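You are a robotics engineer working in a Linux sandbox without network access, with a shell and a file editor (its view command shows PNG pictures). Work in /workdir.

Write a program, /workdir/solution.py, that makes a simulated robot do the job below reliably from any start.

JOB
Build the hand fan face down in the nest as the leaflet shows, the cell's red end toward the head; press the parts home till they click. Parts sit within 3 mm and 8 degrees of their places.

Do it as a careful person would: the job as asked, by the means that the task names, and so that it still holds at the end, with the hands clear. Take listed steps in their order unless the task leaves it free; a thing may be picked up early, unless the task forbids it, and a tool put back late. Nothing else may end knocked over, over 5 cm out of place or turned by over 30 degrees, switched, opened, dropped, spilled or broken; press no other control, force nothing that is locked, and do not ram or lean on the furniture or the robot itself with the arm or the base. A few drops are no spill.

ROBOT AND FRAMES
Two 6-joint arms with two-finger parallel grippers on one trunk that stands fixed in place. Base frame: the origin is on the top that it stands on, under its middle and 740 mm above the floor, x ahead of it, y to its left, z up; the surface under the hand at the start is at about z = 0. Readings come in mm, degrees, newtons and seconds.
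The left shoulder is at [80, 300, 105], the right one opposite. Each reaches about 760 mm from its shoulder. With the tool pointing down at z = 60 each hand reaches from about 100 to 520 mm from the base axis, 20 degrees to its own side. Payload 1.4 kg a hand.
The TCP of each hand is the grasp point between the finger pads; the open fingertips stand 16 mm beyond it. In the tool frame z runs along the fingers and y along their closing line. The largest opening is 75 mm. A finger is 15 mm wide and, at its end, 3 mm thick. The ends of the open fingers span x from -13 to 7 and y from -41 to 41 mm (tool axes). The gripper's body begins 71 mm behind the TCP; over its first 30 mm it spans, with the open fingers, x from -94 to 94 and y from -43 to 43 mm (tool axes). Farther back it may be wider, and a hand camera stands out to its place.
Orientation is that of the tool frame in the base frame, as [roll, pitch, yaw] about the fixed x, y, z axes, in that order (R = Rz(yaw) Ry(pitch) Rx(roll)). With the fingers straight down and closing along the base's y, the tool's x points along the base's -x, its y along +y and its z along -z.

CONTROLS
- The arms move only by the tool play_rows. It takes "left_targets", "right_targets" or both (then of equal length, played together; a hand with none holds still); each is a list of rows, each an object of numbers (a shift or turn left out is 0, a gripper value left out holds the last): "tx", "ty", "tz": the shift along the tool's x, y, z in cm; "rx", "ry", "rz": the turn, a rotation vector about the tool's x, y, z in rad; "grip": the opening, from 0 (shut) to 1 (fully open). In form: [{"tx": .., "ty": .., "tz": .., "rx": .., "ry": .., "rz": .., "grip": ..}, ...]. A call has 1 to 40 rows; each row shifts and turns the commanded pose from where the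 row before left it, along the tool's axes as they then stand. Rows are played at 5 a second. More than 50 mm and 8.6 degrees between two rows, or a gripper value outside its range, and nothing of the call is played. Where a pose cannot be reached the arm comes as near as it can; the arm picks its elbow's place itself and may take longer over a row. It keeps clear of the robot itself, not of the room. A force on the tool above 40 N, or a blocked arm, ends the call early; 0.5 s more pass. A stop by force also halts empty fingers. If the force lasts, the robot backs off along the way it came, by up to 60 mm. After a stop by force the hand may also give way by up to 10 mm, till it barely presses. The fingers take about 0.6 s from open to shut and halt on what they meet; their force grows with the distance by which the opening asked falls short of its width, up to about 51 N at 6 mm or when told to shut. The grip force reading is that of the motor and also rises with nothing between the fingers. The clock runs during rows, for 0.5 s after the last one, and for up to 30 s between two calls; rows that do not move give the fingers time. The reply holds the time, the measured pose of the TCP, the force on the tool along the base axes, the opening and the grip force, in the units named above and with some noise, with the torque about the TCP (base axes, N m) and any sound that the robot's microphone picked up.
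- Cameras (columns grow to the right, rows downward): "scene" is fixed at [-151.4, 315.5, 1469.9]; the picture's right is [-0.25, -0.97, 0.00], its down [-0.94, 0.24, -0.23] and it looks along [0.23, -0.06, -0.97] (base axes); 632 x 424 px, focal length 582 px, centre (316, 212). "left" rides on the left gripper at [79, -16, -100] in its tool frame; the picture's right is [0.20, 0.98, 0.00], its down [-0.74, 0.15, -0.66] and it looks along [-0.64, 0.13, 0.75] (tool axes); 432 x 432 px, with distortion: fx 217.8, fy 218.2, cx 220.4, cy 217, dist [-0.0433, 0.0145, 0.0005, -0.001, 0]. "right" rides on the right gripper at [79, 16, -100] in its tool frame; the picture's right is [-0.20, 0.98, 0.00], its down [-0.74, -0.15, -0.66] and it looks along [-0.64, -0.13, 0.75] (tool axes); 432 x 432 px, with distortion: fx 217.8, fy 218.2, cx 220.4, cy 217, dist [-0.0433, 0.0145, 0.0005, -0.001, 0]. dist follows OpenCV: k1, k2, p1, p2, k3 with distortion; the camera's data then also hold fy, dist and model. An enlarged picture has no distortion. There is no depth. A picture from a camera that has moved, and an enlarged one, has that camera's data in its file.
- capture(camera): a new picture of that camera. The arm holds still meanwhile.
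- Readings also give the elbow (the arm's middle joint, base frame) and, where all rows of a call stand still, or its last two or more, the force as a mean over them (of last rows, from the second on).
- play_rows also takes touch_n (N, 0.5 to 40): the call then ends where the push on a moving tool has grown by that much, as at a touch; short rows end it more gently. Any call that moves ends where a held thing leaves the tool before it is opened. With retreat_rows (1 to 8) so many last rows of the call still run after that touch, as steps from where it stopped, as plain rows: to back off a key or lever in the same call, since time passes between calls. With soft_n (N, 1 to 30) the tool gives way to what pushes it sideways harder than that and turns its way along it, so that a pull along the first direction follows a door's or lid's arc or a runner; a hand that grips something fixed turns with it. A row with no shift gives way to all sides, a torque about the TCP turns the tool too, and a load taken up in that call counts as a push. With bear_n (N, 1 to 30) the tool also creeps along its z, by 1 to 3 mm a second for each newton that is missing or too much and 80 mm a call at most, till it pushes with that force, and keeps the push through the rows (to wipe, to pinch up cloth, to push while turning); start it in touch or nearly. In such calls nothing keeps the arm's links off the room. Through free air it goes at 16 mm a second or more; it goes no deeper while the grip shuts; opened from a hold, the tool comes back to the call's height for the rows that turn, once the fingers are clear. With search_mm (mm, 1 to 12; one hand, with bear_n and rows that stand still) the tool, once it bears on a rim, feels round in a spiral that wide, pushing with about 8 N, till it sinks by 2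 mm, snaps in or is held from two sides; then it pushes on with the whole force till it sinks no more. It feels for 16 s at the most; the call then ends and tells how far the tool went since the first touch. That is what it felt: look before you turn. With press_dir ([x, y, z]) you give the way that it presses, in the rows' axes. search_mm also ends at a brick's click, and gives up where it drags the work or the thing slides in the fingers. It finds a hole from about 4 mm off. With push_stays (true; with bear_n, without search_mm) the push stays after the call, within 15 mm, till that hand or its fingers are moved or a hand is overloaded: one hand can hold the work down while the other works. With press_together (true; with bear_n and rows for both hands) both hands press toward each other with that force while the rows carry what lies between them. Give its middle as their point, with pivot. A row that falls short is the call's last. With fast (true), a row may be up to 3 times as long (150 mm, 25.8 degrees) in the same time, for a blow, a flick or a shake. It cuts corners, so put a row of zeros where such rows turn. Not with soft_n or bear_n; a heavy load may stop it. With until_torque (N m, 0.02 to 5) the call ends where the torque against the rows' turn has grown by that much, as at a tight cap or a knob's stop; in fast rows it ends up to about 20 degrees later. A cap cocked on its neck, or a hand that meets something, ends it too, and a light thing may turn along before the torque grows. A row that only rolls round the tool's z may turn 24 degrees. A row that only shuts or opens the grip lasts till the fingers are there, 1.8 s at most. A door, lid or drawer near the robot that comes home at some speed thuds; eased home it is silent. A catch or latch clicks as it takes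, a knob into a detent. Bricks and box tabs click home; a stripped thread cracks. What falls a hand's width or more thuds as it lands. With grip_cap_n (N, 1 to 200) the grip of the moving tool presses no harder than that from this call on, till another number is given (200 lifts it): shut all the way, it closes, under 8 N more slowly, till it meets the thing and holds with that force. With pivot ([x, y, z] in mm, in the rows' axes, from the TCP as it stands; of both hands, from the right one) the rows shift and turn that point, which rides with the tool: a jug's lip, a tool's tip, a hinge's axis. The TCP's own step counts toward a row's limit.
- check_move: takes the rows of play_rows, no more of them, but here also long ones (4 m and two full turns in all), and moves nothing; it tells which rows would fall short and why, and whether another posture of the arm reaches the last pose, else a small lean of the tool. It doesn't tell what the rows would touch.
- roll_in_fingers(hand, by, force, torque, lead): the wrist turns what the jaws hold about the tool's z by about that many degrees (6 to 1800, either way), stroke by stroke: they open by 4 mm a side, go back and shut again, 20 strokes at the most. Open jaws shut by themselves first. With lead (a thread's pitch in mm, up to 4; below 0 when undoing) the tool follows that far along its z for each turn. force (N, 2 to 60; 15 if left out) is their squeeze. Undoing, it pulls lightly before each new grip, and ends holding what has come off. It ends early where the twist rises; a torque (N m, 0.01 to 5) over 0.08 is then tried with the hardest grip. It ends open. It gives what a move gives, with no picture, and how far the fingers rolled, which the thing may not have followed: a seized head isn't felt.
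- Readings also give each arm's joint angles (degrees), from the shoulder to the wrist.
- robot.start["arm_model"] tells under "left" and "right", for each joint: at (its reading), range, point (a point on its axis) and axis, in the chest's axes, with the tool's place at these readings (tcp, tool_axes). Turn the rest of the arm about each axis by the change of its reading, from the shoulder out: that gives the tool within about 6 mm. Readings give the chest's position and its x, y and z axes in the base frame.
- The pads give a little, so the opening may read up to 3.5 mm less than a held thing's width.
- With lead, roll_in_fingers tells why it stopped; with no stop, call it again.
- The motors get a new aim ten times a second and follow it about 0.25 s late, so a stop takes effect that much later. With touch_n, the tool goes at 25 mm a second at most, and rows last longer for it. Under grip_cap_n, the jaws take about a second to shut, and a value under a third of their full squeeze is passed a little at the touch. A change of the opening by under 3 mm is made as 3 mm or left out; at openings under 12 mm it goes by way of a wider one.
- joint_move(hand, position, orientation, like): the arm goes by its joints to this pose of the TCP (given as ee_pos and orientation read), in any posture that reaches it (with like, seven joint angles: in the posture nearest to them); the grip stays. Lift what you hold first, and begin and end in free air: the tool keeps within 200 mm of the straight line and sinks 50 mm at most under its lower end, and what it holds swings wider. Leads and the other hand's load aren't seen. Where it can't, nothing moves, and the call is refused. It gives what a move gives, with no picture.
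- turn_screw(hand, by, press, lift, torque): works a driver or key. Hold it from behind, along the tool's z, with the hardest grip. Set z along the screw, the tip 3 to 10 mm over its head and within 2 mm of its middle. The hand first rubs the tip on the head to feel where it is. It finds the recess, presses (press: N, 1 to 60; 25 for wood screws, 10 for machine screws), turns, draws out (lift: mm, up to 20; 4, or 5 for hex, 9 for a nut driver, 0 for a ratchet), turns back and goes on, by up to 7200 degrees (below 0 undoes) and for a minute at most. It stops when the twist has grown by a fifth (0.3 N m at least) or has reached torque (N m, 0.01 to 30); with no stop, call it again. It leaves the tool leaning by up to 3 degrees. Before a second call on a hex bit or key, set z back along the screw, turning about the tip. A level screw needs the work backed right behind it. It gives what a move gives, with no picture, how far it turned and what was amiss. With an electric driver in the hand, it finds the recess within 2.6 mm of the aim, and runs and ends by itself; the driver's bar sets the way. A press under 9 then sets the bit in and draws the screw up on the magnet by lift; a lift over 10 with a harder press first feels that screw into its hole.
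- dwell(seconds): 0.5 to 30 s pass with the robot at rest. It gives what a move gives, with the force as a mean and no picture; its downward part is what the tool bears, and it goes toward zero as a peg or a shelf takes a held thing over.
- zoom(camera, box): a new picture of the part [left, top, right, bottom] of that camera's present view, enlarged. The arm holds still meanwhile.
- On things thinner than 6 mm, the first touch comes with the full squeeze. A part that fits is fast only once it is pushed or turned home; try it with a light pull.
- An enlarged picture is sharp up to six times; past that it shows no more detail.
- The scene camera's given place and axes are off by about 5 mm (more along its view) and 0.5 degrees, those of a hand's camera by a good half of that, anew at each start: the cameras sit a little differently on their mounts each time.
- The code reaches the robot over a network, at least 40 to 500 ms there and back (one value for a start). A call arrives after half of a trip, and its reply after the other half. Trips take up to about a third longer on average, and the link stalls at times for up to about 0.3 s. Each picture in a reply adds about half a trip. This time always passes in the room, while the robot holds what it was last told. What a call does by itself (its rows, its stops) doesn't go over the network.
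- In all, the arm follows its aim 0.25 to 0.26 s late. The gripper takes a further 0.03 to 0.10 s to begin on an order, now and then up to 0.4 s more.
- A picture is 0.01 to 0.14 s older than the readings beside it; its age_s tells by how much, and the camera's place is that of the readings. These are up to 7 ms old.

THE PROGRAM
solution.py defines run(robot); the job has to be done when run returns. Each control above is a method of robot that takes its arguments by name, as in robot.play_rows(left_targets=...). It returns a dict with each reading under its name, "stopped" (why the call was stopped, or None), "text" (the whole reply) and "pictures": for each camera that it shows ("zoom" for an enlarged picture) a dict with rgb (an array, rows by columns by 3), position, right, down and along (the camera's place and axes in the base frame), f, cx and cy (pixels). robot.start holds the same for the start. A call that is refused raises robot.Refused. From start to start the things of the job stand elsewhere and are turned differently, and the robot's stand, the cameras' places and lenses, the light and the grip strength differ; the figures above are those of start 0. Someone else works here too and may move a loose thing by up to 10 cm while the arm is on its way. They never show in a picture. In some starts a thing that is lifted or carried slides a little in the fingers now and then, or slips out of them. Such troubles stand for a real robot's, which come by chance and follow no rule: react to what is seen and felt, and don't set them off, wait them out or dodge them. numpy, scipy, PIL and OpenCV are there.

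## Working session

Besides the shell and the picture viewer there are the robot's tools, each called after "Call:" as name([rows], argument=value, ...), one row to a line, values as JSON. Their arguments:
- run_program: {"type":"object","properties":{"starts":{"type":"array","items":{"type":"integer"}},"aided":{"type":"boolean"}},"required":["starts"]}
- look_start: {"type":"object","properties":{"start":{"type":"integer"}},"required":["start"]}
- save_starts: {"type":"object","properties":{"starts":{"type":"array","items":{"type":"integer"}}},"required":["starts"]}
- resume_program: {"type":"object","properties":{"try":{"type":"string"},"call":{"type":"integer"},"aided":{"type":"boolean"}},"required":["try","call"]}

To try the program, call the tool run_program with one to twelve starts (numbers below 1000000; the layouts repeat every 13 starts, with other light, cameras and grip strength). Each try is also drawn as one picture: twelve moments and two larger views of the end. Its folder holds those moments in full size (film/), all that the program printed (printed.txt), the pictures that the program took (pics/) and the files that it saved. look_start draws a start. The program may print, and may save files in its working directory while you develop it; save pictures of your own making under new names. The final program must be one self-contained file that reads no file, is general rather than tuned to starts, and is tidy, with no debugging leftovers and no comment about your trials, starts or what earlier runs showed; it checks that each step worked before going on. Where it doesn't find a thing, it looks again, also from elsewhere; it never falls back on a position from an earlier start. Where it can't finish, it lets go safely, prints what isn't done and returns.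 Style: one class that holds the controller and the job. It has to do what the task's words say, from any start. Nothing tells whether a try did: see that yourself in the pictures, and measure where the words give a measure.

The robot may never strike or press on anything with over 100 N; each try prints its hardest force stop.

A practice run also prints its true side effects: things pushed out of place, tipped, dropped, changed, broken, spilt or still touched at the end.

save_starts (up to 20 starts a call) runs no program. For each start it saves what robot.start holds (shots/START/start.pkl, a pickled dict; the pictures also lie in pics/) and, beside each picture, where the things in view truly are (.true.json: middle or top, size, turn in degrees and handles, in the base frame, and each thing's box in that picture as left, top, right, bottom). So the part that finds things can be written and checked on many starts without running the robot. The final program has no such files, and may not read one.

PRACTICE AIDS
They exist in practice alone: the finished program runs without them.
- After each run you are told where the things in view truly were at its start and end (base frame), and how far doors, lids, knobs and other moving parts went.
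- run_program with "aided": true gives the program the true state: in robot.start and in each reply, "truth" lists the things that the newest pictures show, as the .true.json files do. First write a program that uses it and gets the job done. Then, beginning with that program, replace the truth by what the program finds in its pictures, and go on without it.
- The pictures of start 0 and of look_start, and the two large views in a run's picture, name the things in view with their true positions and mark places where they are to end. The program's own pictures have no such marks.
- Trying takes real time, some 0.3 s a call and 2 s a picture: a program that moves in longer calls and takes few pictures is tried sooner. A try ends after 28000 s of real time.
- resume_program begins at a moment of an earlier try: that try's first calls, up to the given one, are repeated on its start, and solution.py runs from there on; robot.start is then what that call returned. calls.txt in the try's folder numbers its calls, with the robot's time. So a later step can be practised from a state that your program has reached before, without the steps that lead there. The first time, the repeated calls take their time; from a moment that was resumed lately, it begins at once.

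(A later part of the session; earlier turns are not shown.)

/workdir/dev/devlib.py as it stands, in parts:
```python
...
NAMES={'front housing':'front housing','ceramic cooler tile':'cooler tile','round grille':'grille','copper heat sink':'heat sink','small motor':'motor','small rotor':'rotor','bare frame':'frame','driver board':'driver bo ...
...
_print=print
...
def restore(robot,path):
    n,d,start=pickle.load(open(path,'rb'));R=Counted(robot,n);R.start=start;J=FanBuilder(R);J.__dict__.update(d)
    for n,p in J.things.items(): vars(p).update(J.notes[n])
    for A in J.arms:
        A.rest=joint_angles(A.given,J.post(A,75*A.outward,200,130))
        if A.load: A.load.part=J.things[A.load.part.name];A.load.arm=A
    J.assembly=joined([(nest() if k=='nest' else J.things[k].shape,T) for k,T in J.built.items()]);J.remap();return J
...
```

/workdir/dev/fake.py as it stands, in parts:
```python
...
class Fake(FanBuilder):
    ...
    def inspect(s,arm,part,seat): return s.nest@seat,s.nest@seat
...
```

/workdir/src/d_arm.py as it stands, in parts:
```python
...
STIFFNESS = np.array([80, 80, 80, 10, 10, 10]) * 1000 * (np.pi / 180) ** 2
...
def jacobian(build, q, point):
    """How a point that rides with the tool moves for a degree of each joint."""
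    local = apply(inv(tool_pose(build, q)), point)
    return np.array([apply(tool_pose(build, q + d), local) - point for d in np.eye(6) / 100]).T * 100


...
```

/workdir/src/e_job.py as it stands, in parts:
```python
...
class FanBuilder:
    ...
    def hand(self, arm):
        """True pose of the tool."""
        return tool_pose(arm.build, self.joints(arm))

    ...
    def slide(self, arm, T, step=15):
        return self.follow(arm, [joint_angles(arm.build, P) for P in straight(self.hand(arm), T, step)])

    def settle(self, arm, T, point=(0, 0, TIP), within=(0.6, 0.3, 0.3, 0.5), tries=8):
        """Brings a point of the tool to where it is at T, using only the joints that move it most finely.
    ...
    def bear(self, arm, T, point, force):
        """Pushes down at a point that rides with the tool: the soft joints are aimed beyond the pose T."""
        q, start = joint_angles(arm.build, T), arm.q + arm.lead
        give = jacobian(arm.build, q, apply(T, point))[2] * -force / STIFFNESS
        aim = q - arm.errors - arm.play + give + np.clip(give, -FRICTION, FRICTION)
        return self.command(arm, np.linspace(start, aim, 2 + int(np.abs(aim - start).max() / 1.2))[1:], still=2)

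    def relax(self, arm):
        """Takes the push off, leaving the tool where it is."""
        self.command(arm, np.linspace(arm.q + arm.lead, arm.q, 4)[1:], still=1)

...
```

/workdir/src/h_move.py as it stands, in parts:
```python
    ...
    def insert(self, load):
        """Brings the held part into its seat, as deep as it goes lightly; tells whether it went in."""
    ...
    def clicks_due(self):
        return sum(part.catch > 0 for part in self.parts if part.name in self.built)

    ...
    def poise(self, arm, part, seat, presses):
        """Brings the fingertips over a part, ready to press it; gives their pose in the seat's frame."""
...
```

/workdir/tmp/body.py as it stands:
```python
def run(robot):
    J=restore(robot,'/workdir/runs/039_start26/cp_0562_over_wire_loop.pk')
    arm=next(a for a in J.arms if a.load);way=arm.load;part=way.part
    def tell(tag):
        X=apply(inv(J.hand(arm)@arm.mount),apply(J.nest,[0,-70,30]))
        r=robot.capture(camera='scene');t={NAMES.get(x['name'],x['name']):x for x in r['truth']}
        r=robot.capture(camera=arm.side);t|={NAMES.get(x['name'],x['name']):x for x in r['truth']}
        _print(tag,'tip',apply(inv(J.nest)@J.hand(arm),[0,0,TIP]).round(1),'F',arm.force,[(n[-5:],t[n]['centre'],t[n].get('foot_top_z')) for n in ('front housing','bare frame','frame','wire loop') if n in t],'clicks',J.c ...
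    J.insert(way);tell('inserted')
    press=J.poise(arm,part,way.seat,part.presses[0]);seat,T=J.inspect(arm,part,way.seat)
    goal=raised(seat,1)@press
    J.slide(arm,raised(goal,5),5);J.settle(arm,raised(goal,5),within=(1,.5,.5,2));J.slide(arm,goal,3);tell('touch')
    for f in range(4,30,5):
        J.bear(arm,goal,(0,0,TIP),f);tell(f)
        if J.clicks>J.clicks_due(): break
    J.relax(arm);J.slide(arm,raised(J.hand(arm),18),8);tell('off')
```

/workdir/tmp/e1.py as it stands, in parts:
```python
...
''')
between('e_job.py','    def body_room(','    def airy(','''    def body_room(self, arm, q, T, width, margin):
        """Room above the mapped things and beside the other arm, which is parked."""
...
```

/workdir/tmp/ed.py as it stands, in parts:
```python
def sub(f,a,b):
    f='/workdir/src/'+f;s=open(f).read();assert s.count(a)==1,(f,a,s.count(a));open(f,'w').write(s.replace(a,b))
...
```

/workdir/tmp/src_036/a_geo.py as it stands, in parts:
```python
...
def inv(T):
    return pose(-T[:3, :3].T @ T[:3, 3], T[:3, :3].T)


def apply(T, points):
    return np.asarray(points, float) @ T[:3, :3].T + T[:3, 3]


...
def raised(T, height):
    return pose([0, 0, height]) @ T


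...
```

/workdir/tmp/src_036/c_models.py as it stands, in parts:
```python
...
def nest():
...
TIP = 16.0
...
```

```bash
cd /workdir && cat src/f_find* src/g_plan* src/z_run*
```

```text
    # ------------------------------------------------------------ finding the parts

    def blobs(self, view):
        """Patches on the mat that nothing known accounts for, the largest first."""
        uv = np.stack(np.meshgrid(*map(np.arange, view.size)), -1)
        floor, bare = ground(view, uv), green(view)
        scale = view.f / max(np.linalg.norm(floor[len(uv) // 2, len(uv) // 2] - view.T[:3, 3]), 1)
        brush = round_kernel(int(np.clip(2.5 * scale, 2, 8)))
        hidden = screened(view)
        hidden[[0, -1]] = hidden[:, [0, -1]] = 1
        known = self.no_mat[cells(floor)] | (np.linalg.norm(floor - view.T[:3, 3], axis=-1) > 700)
        for shape, T in [(self.mast, np.eye(4)), *self.standing()]:
            known |= silhouette(view, shape, T)
        dark = view.smooth.max(2) < 110
        for arm in self.arms:
            known |= dark & (np.abs(floor[..., :2] - arm.base) < (42, 106)).all(-1)
        hidden, known = cv2.dilate(hidden, round_kernel(3)), cv2.dilate(known, brush)
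        odd = cv2.morphologyEx(np.uint8(~bare) & ~(hidden | known), cv2.MORPH_OPEN, np.ones((2, 2)))
        count, labels, stats, _ = cv2.connectedComponentsWithStats(cv2.morphologyEx(odd, cv2.MORPH_CLOSE, brush))
        found = []
        for k in 1 + np.flatnonzero(stats[1:, 4] > 20):
            mask = np.uint8(labels == k)
            centre, size = cv2.minEnclosingCircle(cv2.findNonZero(mask))
            point = ground(view, centre, 8)
            scale = pixels_per_mm(view, point)
            border = cv2.dilate(mask, round_kernel(2)) > mask
            sized = 6 < size / scale < 130 and stats[k, 4] / scale ** 2 > 60
            if sized and known[border].mean() < 0.45 and bare[border].mean() > 0.3:
                found.append(SimpleNamespace(mask=mask > 0, centre=centre, point=point, radius=size / scale,
                                             cut=hidden[border].mean() > 0.03))
        return sorted(found, key=lambda blob: -blob.radius)

    def locate(self, view, part, poses, radius, sigma=(5, 5, 1.5, 1, 1, 6), screens=(), tries=4):
        """The best fit of a part near one of the poses."""
        cell = max(0.7, part.radius / 35, 1.3 * part.shape.gleam)
        guesses = [T for T in search(view, part.shape, poses, radius, cell, screens, 4 * tries) if tinted(view, part, T)]
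        return best_fit(view, part.shape, guesses[:tries], sigma, 1.2 * cell, screens, count=600)

    def lying_at(self, part, point, rest, height):
        """Poses of a part at rest with its middle over the point, turned every way."""
        middle = apply(rest, part.middle)
        period = part.period if upright(rest) else 360
        step = 15 if period == 15 else int(np.clip(150 / part.radius, 4, 10))
        over = pose([*-middle[:2], 0]) @ rest
        return [pose([*point[:2], height]) @ spin("z", a) @ over for a in range(0, period, step)]

    def identify(self, view, blob):
        """Notes which thing the blob is and where that lies; tells whether it is a thing of the job."""
        bare, options = green(view), []
        for part in self.things.values():
            if part.name in self.built or not 0.6 < part.radius / blob.radius < 2:
                continue
            for rest in part.rests:
                point = ground(view, blob.centre, apply(rest, part.middle)[2])
                poses = self.lying_at(part, point, rest, 0)
                seen = self.locate(view, part, poses, 5 + 0.3 * part.radius, screens=self.fixed())
                if seen.met < 0.42 or abs(seen.T[2, 3] - rest[2, 3]) > 9:
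                    continue
                covered = silhouette(view, part.shape, seen.T)
                hull = cv2.fillConvexPoly(covered * 0, cv2.convexHull(cv2.findNonZero(covered)), 1)
                explained = cv2.dilate(hull, round_kernel(5))[blob.mask].mean()
                filled = 1 - bare[covered > 0].mean()
                print("   ", part.name, "%.2f %.2f %.2f z%.1f" % (seen.met, explained, filled, seen.T[2, 3] - rest[2, 3])) #D
                if explained > 0.7 and filled > 0.3:
                    options.append((seen.met + explained + filled / 2, part, at_height(view, part, seen.T, rest[2, 3])))
        if not options:
            return False
        score, part, T = max(options, key=lambda o: o[0])
        if part.name not in self.places or score > part.score - 0.15:
            self.places[part.name], part.score = T, score
            print("found", part.name, T[:3, 3], round(heading(T)), round(score, 2)) #D
        return True

    def fixed(self):
        return [(self.assembly, self.nest)]

    def scan(self, arm, tried):
        """Takes a wide look and a close one at everything new in it. What stays unclear is noted as a doubt."""
        view = self.look(arm)
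        self.note_mat(view, 650)
        self.remap()
        self.keep(view, "wide") #D
        for blob in self.blobs(view):
            if blob.cut or sum(np.linalg.norm(blob.point - point) < 12 for point in tried) > 2:
                self.doubts.append((blob.point, blob.radius))
                continue
            near = self.look(arm, blob.point, 1.25 * blob.radius + 15)
            self.keep(near, "blob") #D
            print("  blob", blob.point, round(blob.radius, 1)) #D
            tried.append(blob.point)
            close = [other for other in self.blobs(near) if np.linalg.norm(other.point - blob.point) < blob.radius]
            if close and not self.identify(near, close[0]):
                self.doubts.append((blob.point, blob.radius))
        if "pallet" in self.places:
            self.scan_pallet(arm, view)
        self.remap()
        for part in self.missing():
            if part.fell is not None and unscreened(view, part.near + grid([-30, 30], [-30, 30], [-15])).all():
                self.scan_heap(arm, part)

    def scan_pallet(self, arm, view):
        for point in apply(self.places["pallet"], grid(PEDESTALS, [0], [14])):
            missing = [part for part in self.missing() if part.name in ("cooler tile", "driver board", "wire loop")]
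            if not missing or any(np.linalg.norm(T[:3, 3] - point) < 10 for T in self.places.values()):
                continue
            self.doubts.append((point, 20))
            if unscreened(view, point + grid([-20, 20], [-20, 20], [0])).all():
                near = self.look(arm, point, 30)
                self.keep(near, "pedestal") #D
                fits = [(self.locate(near, part, self.lying_at(part, point, np.eye(4), 14), 8), part)
                        for part in missing]
                seen, part = max(fits, key=lambda f: f[0].met)
                print("  pedestal", [(f[1].name, round(float(f[0].met), 2)) for f in fits]) #D
                if seen.met > 0.46:
                    self.places[part.name], part.score = at_height(near, part, seen.T, 14), 2

    def scan_heap(self, arm, part):
        """Seeks a fallen part below where it fell: it may lie askew and on top of other things."""
        under = self.maps[0][cells(part.near + grid(range(-30, 31, 6), range(-30, 31, 6), [0]))]
        levels = np.unique(np.round(np.percentile(under[under < 80], (10, 50, 90)) / 8)) * 8
        view = self.look(arm, [*part.near[:2], levels.mean() + part.middle[2]], part.radius + 45)
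        self.keep(view, "heap " + part.name, near=part.near) #D
        nest_pose, _ = self.seat_in(view, part, np.eye(4), ())
        view = ignoring(view, [(self.assembly, nest_pose), *self.standing(without=("nest",))])
        lean, fell = min(20, 500 / part.radius), heading(part.fell)
        tilts = [spin("z", a) @ spin("x", lean) @ spin("z", -a) for a in range(0, 360, 60)]
        poses = [pose(apply(T, part.middle)) @ tilt @ pose(-apply(T, part.middle)) @ T
                 for rest in part.rests for level in levels for T in self.lying_at(part, part.near, rest, level)
                 if part.radius < 30 or abs(wrap(heading(T) - fell, part.period)) < 25 for tilt in [np.eye(4), *tilts]]
        seen = self.locate(view, part, poses, 40, (5, 5, 5, 8, 8, 6), tries=12)
        print("  heap", len(poses), seen.met, seen.T is not None and seen.T[:3].round(2).tolist()) #D
        if seen.met > 0.42:
            T = landed(view, part, seen.T, self.maps[0])
            print("  landed", T[:3, 3]) #D
            if abs(T[2, 3] - seen.T[2, 3]) < 7:
                self.places[part.name], part.score = T, 1.5
                self.remap()

    def missing(self):
        return [part for part in self.parts if part.name not in self.places and part.name not in self.built]

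    def explained(self, point):
        """Whether a part is known to lie at the point."""
        boxes = [(self.things[name], apply(inv(T), point)) for name, T in self.places.items()
                 if name != "pallet" or point[2] < 13]
        return any((np.abs(X - part.middle) < np.ptp(part.shape.V, axis=0) / 2 + 12).all() for part, X in boxes)

    def look_down_on(self, point, radius, before):
        """Brings a hand to where its camera sees the point steeply, and not from where it was seen before."""
        options = []
        for arm in self.arms:
            ring = point + min(radius + 10, 70) * np.array([(1, 0, 0), (0, 1, 0), (-1, 0, 0), (0, -1, 0)])
            for q in self.views_of(arm, ring, -0.15, 500):
                ray = (tool_pose(arm.build, q) @ arm.mount)[:3, 3] - point
                novelty = min([np.linalg.norm(ray + point - eye) for eye in before], default=150)
                merit = unit(ray)[2] - np.linalg.norm(ray) / 1500 + min(novelty, 150) / 500 - 0.1 * arm.parked
                options.append((merit, arm, tool_pose(arm.build, q)))
        for _, arm, T in sorted(options, key=lambda o: -o[0])[:3]:
            if self.reach(arm, T):
                self.grip(arm, 0)
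                return arm
        return None

    def clear_up(self, wanted, tried):
        """Takes a better look at each doubtful place, twice at most, till the wanted parts are found."""
        visits = []
        while self.doubts and len(visits) < 16 and any(part.name not in self.places for part in wanted):
            point, radius = self.doubts.pop(0)
            before = [eye for place, eye in visits if np.linalg.norm(place - point) < 45]
            if len(before) < 2 and not self.explained(point):
                print("doubt", point, radius) #D
                arm = self.look_down_on(point, radius, before)
                if arm:
                    visits.append((point, (self.hand(arm) @ arm.mount)[:3, 3]))
                    self.scan(arm, tried)
        self.doubts = []

    def survey(self):
        """Sweeps the hands' cameras over the bench till all parts are found."""
        tried = []
        for arm in self.arms:
            bearings = np.arange(-60, 101, 26) * arm.outward
            posts = [self.post(arm, b, 170, 150) for b in bearings]
            for T in posts + [self.post(arm, b, 250, 220, 24) for b in bearings[::-1]]:
                if self.missing() and self.airy(arm, joint_angles(arm.build, T), 12) and self.reach(arm, T):
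                    self.grip(arm, 0)
                    self.scan(arm, tried)
            self.doubts.sort(key=lambda doubt: np.linalg.norm(doubt[0] - self.nest[:3, 3]))
            self.clear_up(self.missing(), tried)

    def forget(self, part, point, fell=None):
        """Notes that a part has to be sought again, beginning at the point; it may have fallen from a pose."""
        part.near, part.fell = point, part.fell if fell is None else fell
        gone = [part.name]
        if point[2] > 10 and "pallet" in self.places and part.name in self.places:
            gone += [name for name, T in self.places.items() if name == "pallet" or abs(T[2, 3] - 14) < 0.1]
        self.places = {name: T for name, T in self.places.items() if name not in gone}

    def seek(self, part):
        """Looks for a part round where it last was, then all over the bench."""
        if part.near is not None:
            around = np.array([(0, 0), (80, 0), (0, 80), (-80, 0), (0, -80)])
            self.doubts = [(np.append(part.near[:2] + step, 8), 50) for step in around]
            self.clear_up([part], [])
        if part.name not in self.places and part.searches < 2:
            part.searches += 1
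            self.survey()
        if part.name not in self.places:
            raise RuntimeError("the %s is not to be seen" % part.name)

    # ------------------------------------------------------------ choosing hand and grasp

    def comfort(self, arm, T, opening):
        """How much room the arm has at a pose: 0 where it cannot be taken, 1 where there is plenty."""
        q = joint_angles(arm.build, T)
        over = self.eased(arm, raised(T, 45))
        joints = min(room_in_joints(q), room_in_joints(over))
        if joints < 2.5:
            return 0
        near = min(room_from_self(arm, q, T, opening), room_from_self(arm, over, raised(T, 45), opening))
        if near < 4:
            return 0
        body = next((share for margin, share in ((21, 1), (12, 0.8), (6, 0.4))
                     if self.body_room(arm, q, T, opening, margin) > 6), 0)
        tips = body and next((share for margin, share in ((6, 1), (3, 0.9), (1, 0.5))
                              if self.finger_room(T, opening, margin) > 1), 0)
        failures = sum(np.abs(offset(T, F) * [1, 1, 1, 40, 40, 40]).max() < 10 for F in self.failed)
        return 0.5 ** failures * body * tips * min(1, near / 15) * min(1, 0.6 + joints / 25) * (1 - abs(q[5]) / 900)

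    def best_turn(self, arm, part, T, grasp, opening):
        """The most comfortable of the poses that look the same as T, for this grasp."""
        turns = part.turns if upright(T) else [np.eye(4)]
        return max(((self.comfort(arm, T @ S @ grasp.pose, opening), T @ S) for S in turns), key=lambda o: o[0])

    def seat_of(self, part):
        return self.built[part.host] @ pose(part.seat)

    def puts(self, part):
        """Hands and grasps that can bring the part to its seat, with their comfort and the seat's turn."""
        self.remap(without=(part.name, "nest"))
        options = [(arm, grasp, *self.best_turn(arm, part, self.nest @ self.seat_of(part), grasp, grasp.width + 5))
                   for arm in self.arms for grasp in part.grasps]
        self.remap(without=(part.name,))
        return [(arm, grasp, ease * (1 - grasp.lean / 60), seat) for arm, grasp, ease, seat in options if ease]

    def direct(self, part, T, puts):
        """The best way from the pose T straight into the seat."""
        options = [SimpleNamespace(ease=ease * pick, part=part, arm=arm, grasp=grasp, start=start,
                                   seat=inv(self.nest) @ seat)
                   for arm, grasp, ease, seat in puts if upright(T)
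                   for pick, start in [self.best_turn(arm, part, T, grasp, grasp.opening)] if pick]
        return max(options, key=lambda o: o.ease, default=None)

    def free_spots(self, part, origin):
        """Bare places on the mat for a part, the handiest first."""
        bare = ndimage.binary_closing(self.mat, iterations=8) & (self.maps[0][::MAT_CELL, ::MAT_CELL] < 0)
        room = ndimage.distance_transform_edt(bare)[::5, ::5] * MAT_CELL - part.radius
        points = mat_points()[::5, ::5]
        merit = np.minimum(room, 40) * 6 - np.abs(np.linalg.norm(points[..., :2] - self.arms[0].base, axis=-1) - 260)
        merit -= 0.3 * sum(np.linalg.norm(points - T[:3, 3], axis=-1) for T in (origin, self.nest))
        return points[room > 12][np.argsort(-merit[room > 12])]

    def relay(self, part, puts):
        """The best way to a spot on the mat from which the part gets on: upright, or in reach of a good grasp."""
        T, standing = self.places[part.name], part.rests[0]
        if upright(T) or len(part.rests) == 1:
            straight_down = [grasp for grasp in (*part.grasps, *part.handles) if not grasp.lean]
            leaned = [leaning(grasp, lean) for grasp in straight_down for lean in (0, 15, -15, 28, -28, 36)]
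            ways = [(leaned, standing, standing)]
        else:
            ways = [(part.raisers, spin("x", 26), standing), (part.shifters, part.rests[1], part.rests[1])]
        for grasps, held, rest in ways + [([narrowed(g) for g in grasps], held, rest) for grasps, held, rest in ways]:
            picks = [SimpleNamespace(ease=ease * (1 - grasp.lean / 90), part=part, arm=arm, grasp=grasp, start=start,
                                     seat=None)
                     for arm in self.arms for grasp in grasps
                     for ease, start in [self.best_turn(arm, part, T, grasp, grasp.opening)] if ease]
            for way in sorted(picks, key=lambda o: -o.ease)[:6]:
                if self.choose_spot(part, way, held, rest, puts):
                    return way
        return None

    def choose_spot(self, part, way, held, rest, puts):
        """Adds to a way the pose in which the part is let go and the one in which it comes to rest."""
        options = []
        for spot in self.free_spots(part, way.start):
            if len(options) > 25:
                break
            for a in range(0, 360, 30):
                place = pose(spot) @ spin("z", a) @ pose([*-apply(rest, part.middle)[:2], 0])
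                low = raised(place @ held, -apply(held, part.shape.V)[:, 2].min())
                ease = self.comfort(way.arm, low @ way.grasp.pose, way.grasp.opening)
                if ease > 0.5 and upright(rest):
                    onward = self.direct(part, place @ rest, puts)
                    options += [(ease * onward.ease, low, place @ rest)] if onward else []
                elif ease > 0.5:
                    onward = max(self.comfort(self.arms[0], place @ rest @ grasp.pose, grasp.opening)
                                 for grasp in part.raisers)
                    options += [(ease * onward, low, place @ rest)] if onward else []
        if options:
            _, way.low, way.rest = max(options, key=lambda o: o[0])
        return bool(options)

    def fallen_in(self, part, T, puts):
        """The way for a part that already lies about in its seat, if it does."""
        for arm, grasp, ease, seat in sorted(puts, key=lambda put: -put[2]):
            for S in part.turns:
                miss = offset(seat, T @ S)
                if np.linalg.norm(miss[:2]) < 4 and miss[2] < 8 and abs(np.degrees(miss[5])) < 9:
                    del self.places[part.name]
                    return SimpleNamespace(ease=1, part=part, arm=arm, grasp=grasp, start=None,
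                                           seat=inv(self.nest) @ seat)
        return None

    def plan(self, part):
        puts, T = self.puts(part), self.places[part.name]
        way = self.fallen_in(part, T, puts) or self.direct(part, T, puts)
        if way is None or way.ease < 0.12:
            way = self.relay(part, puts) or way
        self.remap()
        if way is None:
            raise RuntimeError("no grasp reaches the " + part.name)
        return way


def run(robot):
    FanBuilder(robot).run()
```

```bash
cd /workdir && cat dev/devlib.py dev/full.py dev/res.sh dev/off.py mk tmp/ed.py; ls runs | tail -20
```

```text
import json, os, pickle, time, re, sys
np.set_printoptions(precision=2,suppress=True,linewidth=170)
NAMES={'front housing':'front housing','ceramic cooler tile':'cooler tile','round grille':'grille','copper heat sink':'heat sink','small motor':'motor','small rotor':'rotor','bare frame':'frame','driver board':'driver board','banded cell':'cell','cell clamp':'cell clamp','wire loop':'wire loop','open back shell':'back shell','trim ring':'trim ring','parts pallet':'pallet'}
def save(name,view,**extra):
    os.makedirs('my',exist_ok=True)
    cv2.imwrite(f'my/{name}.png',view.rgb[...,::-1])
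    json.dump(dict(f=view.f,cx=view.c[0]+.5,cy=view.c[1]+.5,cam=view.T)|extra,open(f'my/{name}.json','w'),default=lambda x:x.tolist())
def start_no(): return int(re.search(r'start(\d+)',os.getcwd()).group(1))
def truth():
    j=json.load(open(f'/workdir/shots/{start_no()%13}/pics/000_scene.true.json'));return {NAMES.get(t['name'],t['name']):t for t in j['things']}
_print=print
def print(*a,show=False):
    with open('log.txt','a') as f: _print(*[round(x,2) if isinstance(x,float) else x for x in a],file=f)
    if show: _print(*a)
class Counted:
    pics,most=0,90
    def __init__(s,r,n=0): s.r,s.n,s.start,s.Refused=r,n,r.start,r.Refused
    def __getattr__(s,k):
        f=getattr(s.r,k)
        def g(**kw):
            s.n+=1;s.pics+=k=='zoom'
            if s.pics>s.most: print('Stopped: DEV LIMIT');raise SystemExit
            return f(**kw)
        return g
def keep(self,view,name,**extra):
    if view.screens: extra|=dict(hand=view.screens[0][1],w=min(self.arms,key=lambda a:np.linalg.norm(self.hand(a)[:3,3]-view.T[:3,3])).width)
    save('%04d_%s'%(self.robot.n,name.replace(' ','_')),view,**extra)
def heard(self,reply,only=False):
    if only and 'heard' not in reply['text']: return
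    odd=[l for l in reply['text'].split('\n') if l and not re.match(r'(time|left_|right_|chest|stops so far|\w+ joints allow)',l)]
    if odd or reply['stopped']: print('  #%d'%self.robot.n,reply['stopped'] or '',' | '.join(odd)[:260])
def checkpoint(self,name,way=None):
    if name.startswith(('built','surveyed','ready')): self.robot.pics=0
    d={k:v for k,v in self.__dict__.items() if k not in('robot','maps','no_mat','mast','parts','things','assembly')}
    d['way']=way;d['notes']={n:{k:v for k,v in vars(p).items() if k in('score','near','fell')} for n,p in self.things.items()}
    d['arms']=[SimpleNamespace(**vars(A)|dict(load=A.load and SimpleNamespace(**vars(A.load)|dict(part=SimpleNamespace(name=A.load.part.name),arm=None)))) for A in self.arms];d['nest_sights']=[]
    pickle.dump((self.robot.n,d,self.robot.start),open('cp_%04d_%s.pk'%(self.robot.n,name.replace(' ','_')),'wb'));print('== checkpoint',self.robot.n,name,'t %.0f cpu %.0f'%(time.time()-T0,time.process_time()))
def drawn(self,view,items,name):
    im=cv2.resize(view.rgb[...,::-1],None,fx=1.5,fy=1.5,interpolation=cv2.INTER_CUBIC)
    for k,(sh,T) in enumerate(items):
        e,s=visible(view,sh,T,[i for i in items if i[0] is not sh],[1500,400][k>0])
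        for p in (project(view,apply(T,on_edges(sh,e,s)[0]))+.5)*1.5-.5: cv2.circle(im,tuple(np.int32(p*16)),12,[(0,255,255),(0,0,255)][k>0],-1,cv2.LINE_AA,4)
    os.makedirs('ov',exist_ok=True);cv2.imwrite('ov/%04d_%s.jpg'%(self.robot.n,name.replace(' ','_')),im)
FanBuilder.drawn=drawn
T0=time.time()
FanBuilder.keep,FanBuilder.heard,FanBuilder.checkpoint=keep,heard,checkpoint
def restore(robot,path):
    n,d,start=pickle.load(open(path,'rb'));R=Counted(robot,n);R.start=start;J=FanBuilder(R);J.__dict__.update(d)
    for n,p in J.things.items(): vars(p).update(J.notes[n])
    for A in J.arms:
        A.rest=joint_angles(A.given,J.post(A,75*A.outward,200,130))
        if A.load: A.load.part=J.things[A.load.part.name];A.load.arm=A
    J.assembly=joined([(nest() if k=='nest' else J.things[k].shape,T) for k,T in J.built.items()]);J.remap();return J
def second_opinion(self,load,seat,nest):
    arm,part=load.arm,load.part
    view=self.look_at_load(load,20);P=self.hand(arm)@load.pose
    self.keep(view,'lowered '+part.name,seat=seat,nest=nest,part=P)
    nest2,seat2=self.seat_in(view,part,load.seat,[(part.shape,P)])
    f=fit([(view,part.shape)],P,spread_of((.3,.2,.5,.5,1,1),self.hand(arm)),.6,[(self.assembly,nest2)],bloom=.1)
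    self.drawn(view,[(self.assembly,nest2),(part.shape,f.T)],'lowered '+part.name)
    H=inv(pose(R=self.hand(arm)[:3,:3]@DOWN[:3,:3]))[:3,:3]
    print('  visual gap',H@(f.T[:3,3]-seat2[:3,3]),'encoder',H@(P[:3,3]-seat[:3,3]),'yaw %.1f'%heading(inv(seat2)@f.T),f.met)
FanBuilder.second_opinion=second_opinion
def run(robot):
    J=FanBuilder(Counted(robot))
    try: J.run()
    except SystemExit: _print('LIMIT')
    except Exception:
        import traceback;print(traceback.format_exc());_print('CRASH')
    _print(len(J.built)-1,'built')
#!/bin/sh
# res.sh checkpoint.pk nparts [python line] : resume body building the next nparts
cat > /workdir/tmp/body.py <<Y
def run(robot):
    J=restore(robot,'$(realpath $1)')
    $3
    for part in [p for p in J.parts if p.name not in J.built][:$2]:
        J.build_in(part)
Y
/workdir/mk tmp/body.py
# offline access to a checkpoint: J=off(path)
import glob,types
exec(''.join(open(f).read() for f in sorted(glob.glob('/workdir/src/[a-y]_*.py')))+open('/workdir/dev/devlib.py').read())
print=_print
def off(path):
    n,d,start=pickle.load(open(path,'rb'))
    return restore(types.SimpleNamespace(start=start,Refused=Exception),path)
def myview(png):
    j=json.load(open(png[:-4]+'.json'));v=as_view(dict(rgb=cv2.imread(png)[...,::-1],f=j['f'],cx=j['cx'],cy=j['cy']),np.array(j['cam']))
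    if 'hand' in j: v.screens=[(gripper(j['w'],1.0),np.array(j['hand']))]
    v.j={k:np.array(x) for k,x in j.items()};return v
#!/bin/sh
# mk body.py : dev build (with #D lines, devlib, body).  mk : final build
cd /workdir
if [ -n "$1" ]; then cat src/[a-y]_*.py dev/devlib.py $1 > solution.py; else cat src/[a-z]_*.py | grep -v '#D$' > solution.py; fi
python3 -m py_compile solution.py && echo built
def sub(f,a,b):
    f='/workdir/src/'+f;s=open(f).read();assert s.count(a)==1,(f,a,s.count(a));open(f,'w').write(s.replace(a,b))
def between(f,a,b,new):
    f='/workdir/src/'+f;s=open(f).read();assert s.count(a)==1,(f,a,s.count(a));i=s.index(a);j=s.index(b,i+1) if b else len(s);open(f,'w').write(s[:i]+new+s[j:])
036_start20
036_start21
036_start22
036_start23
036_start24
037_start21
038_start21
039_start25
039_start26
039_start27
039_start28
039_start29
039_start30
039_start31
039_start32
039_start33
039_start34
039_start35
039_start36
040_start26
```

```bash
cd /workdir && python3 dev/sm.py runs/039_start26 | sed -E 's/\[[^]]*\]//g' | sed -E 's/(<<[^>]*>> )\1+/\1+ /g' | cut -c1-1500; ls runs/039_start26 runs/039_start26/ov | head -120
```

```text
## runs/039_start26  t 1435 cpu 102
ready@51: | surveyed@113: | housing@150: Dl L1 | tile@187: Dl L6 | sink@228: Dl L1* P19 | motor@298: Rl Dl L2* P14 | rotor@345: Dl L1* P14 | frame@395: Dl L0* P24 | board@437: Dl L1* P14 | cell@487: Dl L4* P9 | clamp@550: Rl Dl SLID L1* P14 | Dl(0.33) L2 P24 P29 P29 <<the fingers missed the wire loop>> !!Stopped: DEV LIMIT
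runs/039_start26:
calls.txt
cp_0051_ready.pk
cp_0113_surveyed.pk
cp_0128_over_front_housing.pk
cp_0150_built_front_housing.pk
cp_0166_over_cooler_tile.pk
cp_0187_built_cooler_tile.pk
cp_0200_over_heat_sink.pk
cp_0228_built_heat_sink.pk
cp_0261_over_motor.pk
cp_0298_built_motor.pk
cp_0314_over_rotor.pk
cp_0345_built_rotor.pk
cp_0357_over_frame.pk
cp_0395_built_frame.pk
cp_0405_over_driver_board.pk
cp_0437_built_driver_board.pk
cp_0452_over_cell.pk
cp_0487_built_cell.pk
cp_0517_over_cell_clamp.pk
cp_0550_built_cell_clamp.pk
cp_0562_over_wire_loop.pk
cp_0644_trouble.pk
film
film.png
log.txt
my
ov
pics
printed.txt
solution.py

runs/039_start26/ov:
0129_hover_front_housing.jpg
0131_hover_front_housing.jpg
0144_lowered_front_housing.jpg
0150_placed_front_housing.jpg
0167_hover_cooler_tile.jpg
0169_hover_cooler_tile.jpg
0181_lowered_cooler_tile.jpg
0187_placed_cooler_tile.jpg
0201_hover_heat_sink.jpg
0203_hover_heat_sink.jpg
0211_lowered_heat_sink.jpg
0217_placed_heat_sink.jpg
0262_hover_motor.jpg
0264_hover_motor.jpg
0277_lowered_motor.jpg
0283_placed_motor.jpg
0315_hover_rotor.jpg
0317_hover_rotor.jpg
0330_lowered_rotor.jpg
0336_placed_rotor.jpg
0358_hover_frame.jpg
0360_hover_frame.jpg
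0377_lowered_frame.jpg
0383_placed_frame.jpg
0406_hover_driver_board.jpg
0408_hover_driver_board.jpg
0421_lowered_driver_board.jpg
0427_placed_driver_board.jpg
0453_hover_cell.jpg
0455_hover_cell.jpg
0469_lowered_cell.jpg
0475_placed_cell.jpg
0518_hover_cell_clamp.jpg
0520_hover_cell_clamp.jpg
0531_lowered_cell_clamp.jpg
0537_placed_cell_clamp.jpg
0563_hover_wire_loop.jpg
0565_hover_wire_loop.jpg
0571_lowered_wire_loop.jpg
0577_placed_wire_loop.jpg
0596_placed_wire_loop.jpg
0613_placed_wire_loop.jpg
0632_placed_wire_loop.jpg
```

```bash
cd /workdir && sed -n '/over wire loop/,$p' runs/039_start26/log.txt | grep -v settle | cut -c1-220 | head -50; cat runs/040_start26/printed.txt | head -60; cat tmp/body.py
```

```text
== checkpoint 562 over wire loop t 1278 cpu 93
  in hand [ 0.05 -0.01  0.03 -0.01 -0.07  0.03] 0.36 10.12 0.36 10.66 
  nest [-0.16  0.44  0.21 -0.06 -0.01  0.02] 0.51
  work [ 0.21  0.19  0.02 -0.    0.   -0.03] 0.46
  in hand [0. 0. 0. 0. 0. 0.] 0.33 7.61 0.23 -0.93 
  nest [-0.24  0.59  0.19 -0.04 -0.03 -0.07] 0.51
  work [-0.03  0.25 -0.01 -0.    0.    0.09] 0.44
  start [0.92 1.42 5.59] dipped [-0.04 -0.8   2.82]
  slid [-0.19 -0.81  2.57]
  lowered [-0.29 -2.13  2.39] [ 0.  -0.4  7.9]
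  nest [-0.21  0.54  0.16 -0.01  0.01 -0.11] 0.46
  work [ 0.11  0.11  0.01 -0.   -0.    0.09] 0.29
  visual gap [-3.38  0.77  1.34] encoder [-3.17  0.57  1.45] yaw 0.2 0.26
  nest [ 0.4   0.    0.   -0.03 -0.01  0.04] 0.49
  work [ 0.02  0.22 -0.    0.    0.   -0.12] 0.48
  placed [ 0.06  0.04  0.85  0.69 -0.77  0.03] 0.48 55.9 0.46 48.64 
  push 24 [-1.65  2.34 -2.81] [-0.1 -0.7 24.5]
  nest [ 0.01 -0.12 -0.12  0.   -0.01 -0.18] 0.52
  work [-0.46  0.12 -0.05 -0.    0.   -0.15] 0.58
  placed [ 0.14  0.12  1.94  0.2  -0.68 -0.15] 0.48 51.94 0.48 52.08 
  push 29 [-2.2   3.25 -4.18] [-1.1 -0.6 27.9]
  nest [ 0.05  0.03 -0.01 -0.03 -0.02 -0.  ] 0.52
  work [-0.36  0.06 -0.04 -0.    0.    0.11] 0.57
  placed [ 0.15  0.12  1.88  0.23 -0.3  -0.33] 0.46 48.48 0.46 48.46 
  push 29 [-1.14  2.8  -4.32] [ 0.6 -1.1 25.8]
  nest [ 0.13  0.06 -0.23 -0.03 -0.03  0.05] 0.51
  work [-0.25  0.06 -0.03 -0.    0.    0.03] 0.57
  placed [ 0.25  0.14  1.95  0.42 -0.71  0.17] 0.46 47.35 0.46 46.17 
  grip 32.5 28.6 off [-0.18  0.43 -1.1 ] [-0.27  0.33 -1.  ]
TROUBLE the fingers missed the wire loop
== checkpoint 644 trouble t 1435 cpu 102
doubt [133.75 227.17   8.  ] 50
doubt [213.75 227.17   8.  ] 50
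  pedestal [('wire loop', 0.07)]
  pedestal [('wire loop', 0.06)]
doubt [133.75 307.17   8.  ] 50
  blob [208.56 281.74   8.  ] 15.1
  pedestal [('wire loop', 0.08)]
doubt [ 53.75 227.17   8.  ] 50
  pedestal [('wire loop', 0.07)]
  pedestal [('wire loop', 0.09)]
  pedestal [('wire loop', 0.12)]
doubt [133.75 147.17   8.  ] 50
doubt [168.79 334.61  13.89] 20
  pedestal [('wire loop', 0.07)]
  pedestal [('wire loop', 0.04)]
  pedestal [('wire loop', 0.1)]
doubt [195.84 376.67  14.  ] 20
  pedestal [('wire loop', 0.09)]
  pedestal [('wire loop', 0.04)]
inserted tip [  -1.1 -144.2   42.9] F [ 0.5 -1.3 -1.3] [('using', [283.0, 225.0, 23.0], [10.0, 36.0]), ('frame', [231.0, 225.0, 32.0], [23.0, 40.0]), (' loop', [143.0, 225.0, 35.0], [31.0, 39.0])] clicks 0
touch tip [   0.4 -134.3   37.6] F [ 1.1 -0.8  1.1] [('using', [283.0, 225.0, 23.0], [10.0, 36.0]), ('frame', [231.0, 225.0, 32.0], [23.0, 40.0]), (' loop', [143.0, 225.0, 35.0], [31.0, 39.0])] clicks 0
4 tip [  -0.1 -134.1   36.8] F [ 0.4 -0.5  6.4] [('using', [283.0, 225.0, 23.0], [10.0, 36.0]), ('frame', [231.0, 225.0, 32.0], [23.0, 40.0]), (' loop', [143.0, 225.0, 35.0], [31.0, 38.0])] clicks 0
9 tip [  -0.5 -134.    36.1] F [-0.2 -0.7 11.5] [('using', [283.0, 225.0, 25.0], [11.0, 38.0]), ('frame', [231.0, 225.0, 32.0], [22.0, 42.0]), (' loop', [143.0, 225.0, 35.0], [31.0, 38.0])] clicks 0
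14 tip [  -1.  -134.4   35.2] F [-0.2 -0.8 15.3] [('using', [283.0, 225.0, 26.0], [12.0, 40.0]), ('frame', [231.0, 225.0, 33.0], [22.0, 44.0]), (' loop', [143.0, 225.0, 35.0], [31.0, 38.0])] clicks 0
19 tip [  -1.  -134.7   34.6] F [-0.2 -0.2 19.5] [('using', [283.0, 225.0, 29.0], [14.0, 44.0]), ('frame', [231.0, 225.0, 35.0], [22.0, 48.0]), (' loop', [143.0, 225.0, 35.0], [31.0, 38.0])] clicks 0
24 tip [  -0.9 -135.3   34.2] F [-0.9  0.6 24.3] [('using', [283.0, 225.0, 32.0], [17.0, 48.0]), ('frame', [231.0, 225.0, 37.0], [21.0, 52.0]), (' loop', [143.0, 225.0, 34.0], [31.0, 38.0])] clicks 0
29 tip [  -2.3 -136.2   32.6] F [-1.  -0.5 27.6] [('using', [283.0, 225.0, 34.0], [18.0, 50.0]), ('frame', [231.0, 225.0, 38.0], [21.0, 54.0]), (' loop', [143.0, 225.0, 34.0], [31.0, 37.0])] clicks 0
off tip [  -0.1 -132.5   52.6] F [ 0.3  0.  -1.4] [('using', [282.0, 225.0, 23.0], [10.0, 36.0]), ('frame', [231.0, 225.0, 32.0], [23.0, 40.0]), (' loop', [142.0, 225.0, 35.0], [32.0, 38.0])] clicks 0
def run(robot):
    J=restore(robot,'/workdir/runs/039_start26/cp_0562_over_wire_loop.pk')
    arm=next(a for a in J.arms if a.load);way=arm.load;part=way.part
    def tell(tag):
        X=apply(inv(J.hand(arm)@arm.mount),apply(J.nest,[0,-70,30]))
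        r=robot.capture(camera='scene');t={NAMES.get(x['name'],x['name']):x for x in r['truth']}
        r=robot.capture(camera=arm.side);t|={NAMES.get(x['name'],x['name']):x for x in r['truth']}
        _print(tag,'tip',apply(inv(J.nest)@J.hand(arm),[0,0,TIP]).round(1),'F',arm.force,[(n[-5:],t[n]['centre'],t[n].get('foot_top_z')) for n in ('front housing','bare frame','frame','wire loop') if n in t],'clicks',J.clicks-J.clicks_due())
    J.insert(way);tell('inserted')
    press=J.poise(arm,part,way.seat,part.presses[0]);seat,T=J.inspect(arm,part,way.seat)
    goal=raised(seat,1)@press
    J.slide(arm,raised(goal,5),5);J.settle(arm,raised(goal,5),within=(1,.5,.5,2));J.slide(arm,goal,3);tell('touch')
    for f in range(4,30,5):
        J.bear(arm,goal,(0,0,TIP),f);tell(f)
        if J.clicks>J.clicks_due(): break
    J.relax(arm);J.slide(arm,raised(J.hand(arm),18),8);tell('off')
```

View /workdir/runs/039_start26/ov/0577_placed_wire_loop.jpg

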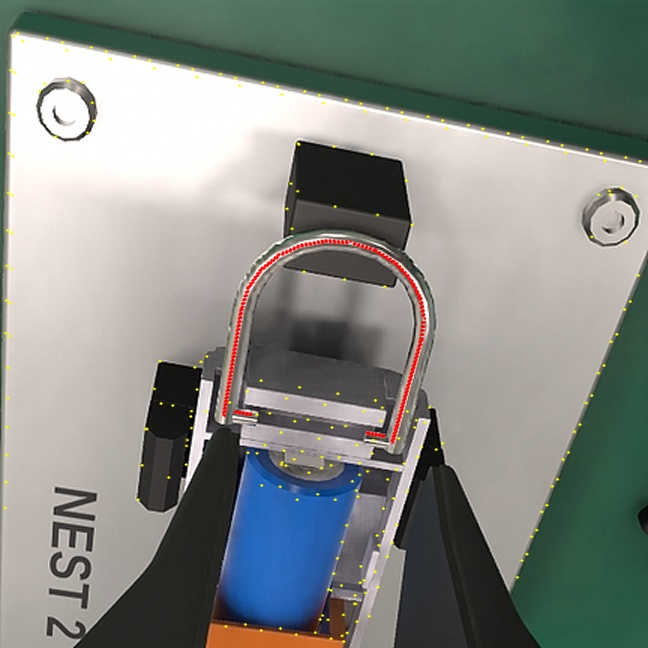

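```bash
cd /workdir && cp -r src tmp/src_039
python3 - <<'E'
import sys;sys.path.insert(0,'tmp')
from ed import *
sub('e_job.py','''        """Pushes down at a point that rides with the tool: the soft joints are aimed beyond the pose T."""''','''        """Pushes with a force at a point that rides with the tool: the soft joints are aimed beyond the pose T."""''')
sub('e_job.py','give = jacobian(arm.build, q, apply(T, point))[2] * -force / STIFFNESS','give = force @ jacobian(arm.build, q, apply(T, point)) / STIFFNESS')
E
cat > tmp/body.py <<'E'
def run(robot):
    J=restore(robot,'/workdir/runs/039_start26/cp_0562_over_wire_loop.pk')
    arm=next(a for a in J.arms if a.load);way=arm.load;part=way.part
    def tell(tag):
        r=robot.capture(camera='scene');t={NAMES.get(x['name'],x['name']):x for x in r['truth']}
        _print(tag,'tip',apply(inv(J.nest)@J.hand(arm),[0,0,TIP]).round(1),'F',arm.force,[(n[-5:],t[n]['centre']) for n in ('front housing','frame','wire loop') if n in t],'clicks',J.clicks-J.clicks_due())
    J.insert(way);tell('inserted')
    press=J.poise(arm,part,way.seat,part.presses[0]);seat,T=J.inspect(arm,part,way.seat)
    goal=raised(seat,1)@press
    J.slide(arm,raised(goal,5),5);J.settle(arm,raised(goal,5),within=(1,.5,.5,2));J.slide(arm,goal,3);tell('touch')
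    for f in range(4,30,5):
        J.bear(arm,goal,(0,0,TIP),f*J.nest[:3,:3]@[0,.4,-1]);tell(f)
        if J.clicks>J.clicks_due(): break
    J.relax(arm);J.slide(arm,raised(J.hand(arm),18),8);tell('off')
E
./mk tmp/body.py
```

```text
built
```

Call:
resume_program(try="039_start26", call=562, aided=true)

```text
start 26: the program ran to its end; ended at 769 s after 47 calls; force stops 0; side effects: none; picture: runs/041_start26/film.png
truly, at the start (base frame, mm): front housing middle [170.0, 53.0, 13.0], turned 150.0 degrees; ceramic cooler tile middle [232.0, 416.0, 16.0], turned -123.0 degrees; round grille middle [347.0, -78.0, 6.0], turned -148.0 degrees; copper heat sink middle [240.0, 85.0, 5.0], turned -90.0 degrees; small motor middle [113.0, 460.0, 8.0], turned 155.0 degrees; small rotor middle [300.0, 564.0, 8.0], turned 158.0 degrees; bare frame middle [156.0, 598.0, 9.0], turned 15.0 degrees; driver board middle [204.0, 374.0, 19.0], turned -123.0 degrees; banded cell middle [186.0, -61.0, 9.0], turned -150.0 degrees; cell clamp middle [383.0, 266.0, 6.0], turned -99.0 degrees; open back shell middle [348.0, 109.0, 17.0], turned 19.0 degrees; trim ring middle [9.0, 130.0, 5.0], turned -63.0 degrees; hand fan leaflet middle [548.0, 235.0, 133.0], turned -87.0 degrees; carton of trim rings middle [549.0, -295.0, 55.0], turned -88.0 degrees; parts pallet middle [204.0, 374.0, 8.0], turned -123.0 degrees; carton of rotors middle [543.0, -105.0, 85.0], turned -89.0 degrees
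truly, at the end (base frame, mm): round grille middle [347.0, -78.0, 6.0], turned -148.0 degrees; bare frame middle [231.0, 225.0, 32.0], turned -90.0 degrees; banded cell middle [196.0, 225.0, 34.0], turned -91.0 degrees; cell clamp middle [197.0, 225.0, 39.0], turned 91.0 degrees; wire loop middle [142.0, 225.0, 34.0], turned -90.0 degrees; open back shell middle [348.0, 109.0, 17.0], turned 19.0 degrees; trim ring middle [9.0, 130.0, 5.0], turned -63.0 degrees; parts pallet middle [204.0, 374.0, 8.0], turned -123.0 degrees; hand fan leaflet middle [548.0, 235.0, 133.0], turned -87.0 degrees; carton of drums middle [543.0, -525.0, 55.0], turned -92.0 degrees
inserted tip [  -2.6 -147.5   42.6] F [-0.2  0.  -0.9] [('frame', [227.0, 225.0, 37.0]), (' loop', [138.0, 226.0, 34.0])] clicks 0
touch tip [  -0.4 -135.9   36.3] F [ 0.3 -0.9  1.4] [('frame', [227.0, 224.0, 37.0]), (' loop', [138.0, 226.0, 35.0])] clicks 0
4 tip [  -1.1 -135.2   35.1] F [-2.2  0.9  7.8] [('frame', [226.0, 224.0, 38.0]), (' loop', [138.0, 226.0, 34.0])] clicks 0
9 tip [  -1.3 -134.    34.6] F [-2.6 -1.6 11.5] [('frame', [227.0, 224.0, 37.0]), (' loop', [138.0, 226.0, 34.0])] clicks 0
14 tip [  -1.4 -133.4   34.1] F [-4.3  1.  16.4] [('frame', [227.0, 224.0, 37.0]), (' loop', [138.0, 226.0, 34.0])] clicks 0
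19 tip [  -1.7 -132.8   33.6] F [-6.5 -0.7 20.5] [('frame', [227.0, 224.0, 37.0]), (' loop', [139.0, 226.0, 33.0])] clicks 0
24 tip [  -2.  -132.2   32.5] F [-7.1  0.2 23.5] [('frame', [228.0, 224.0, 37.0]), (' loop', [139.0, 225.0, 33.0])] clicks 0
29 tip [  -1.9 -130.2   31.4] F [-8.4  1.  22.8] [('frame', [225.0, 224.0, 51.0]), (' loop', [140.0, 225.0, 32.0])] clicks 0
off tip [   0.7 -131.4   50.7] F [ 0.  -1.4 -0.1] [('frame', [231.0, 225.0, 32.0]), (' loop', [142.0, 225.0, 34.0])] clicks 0
```

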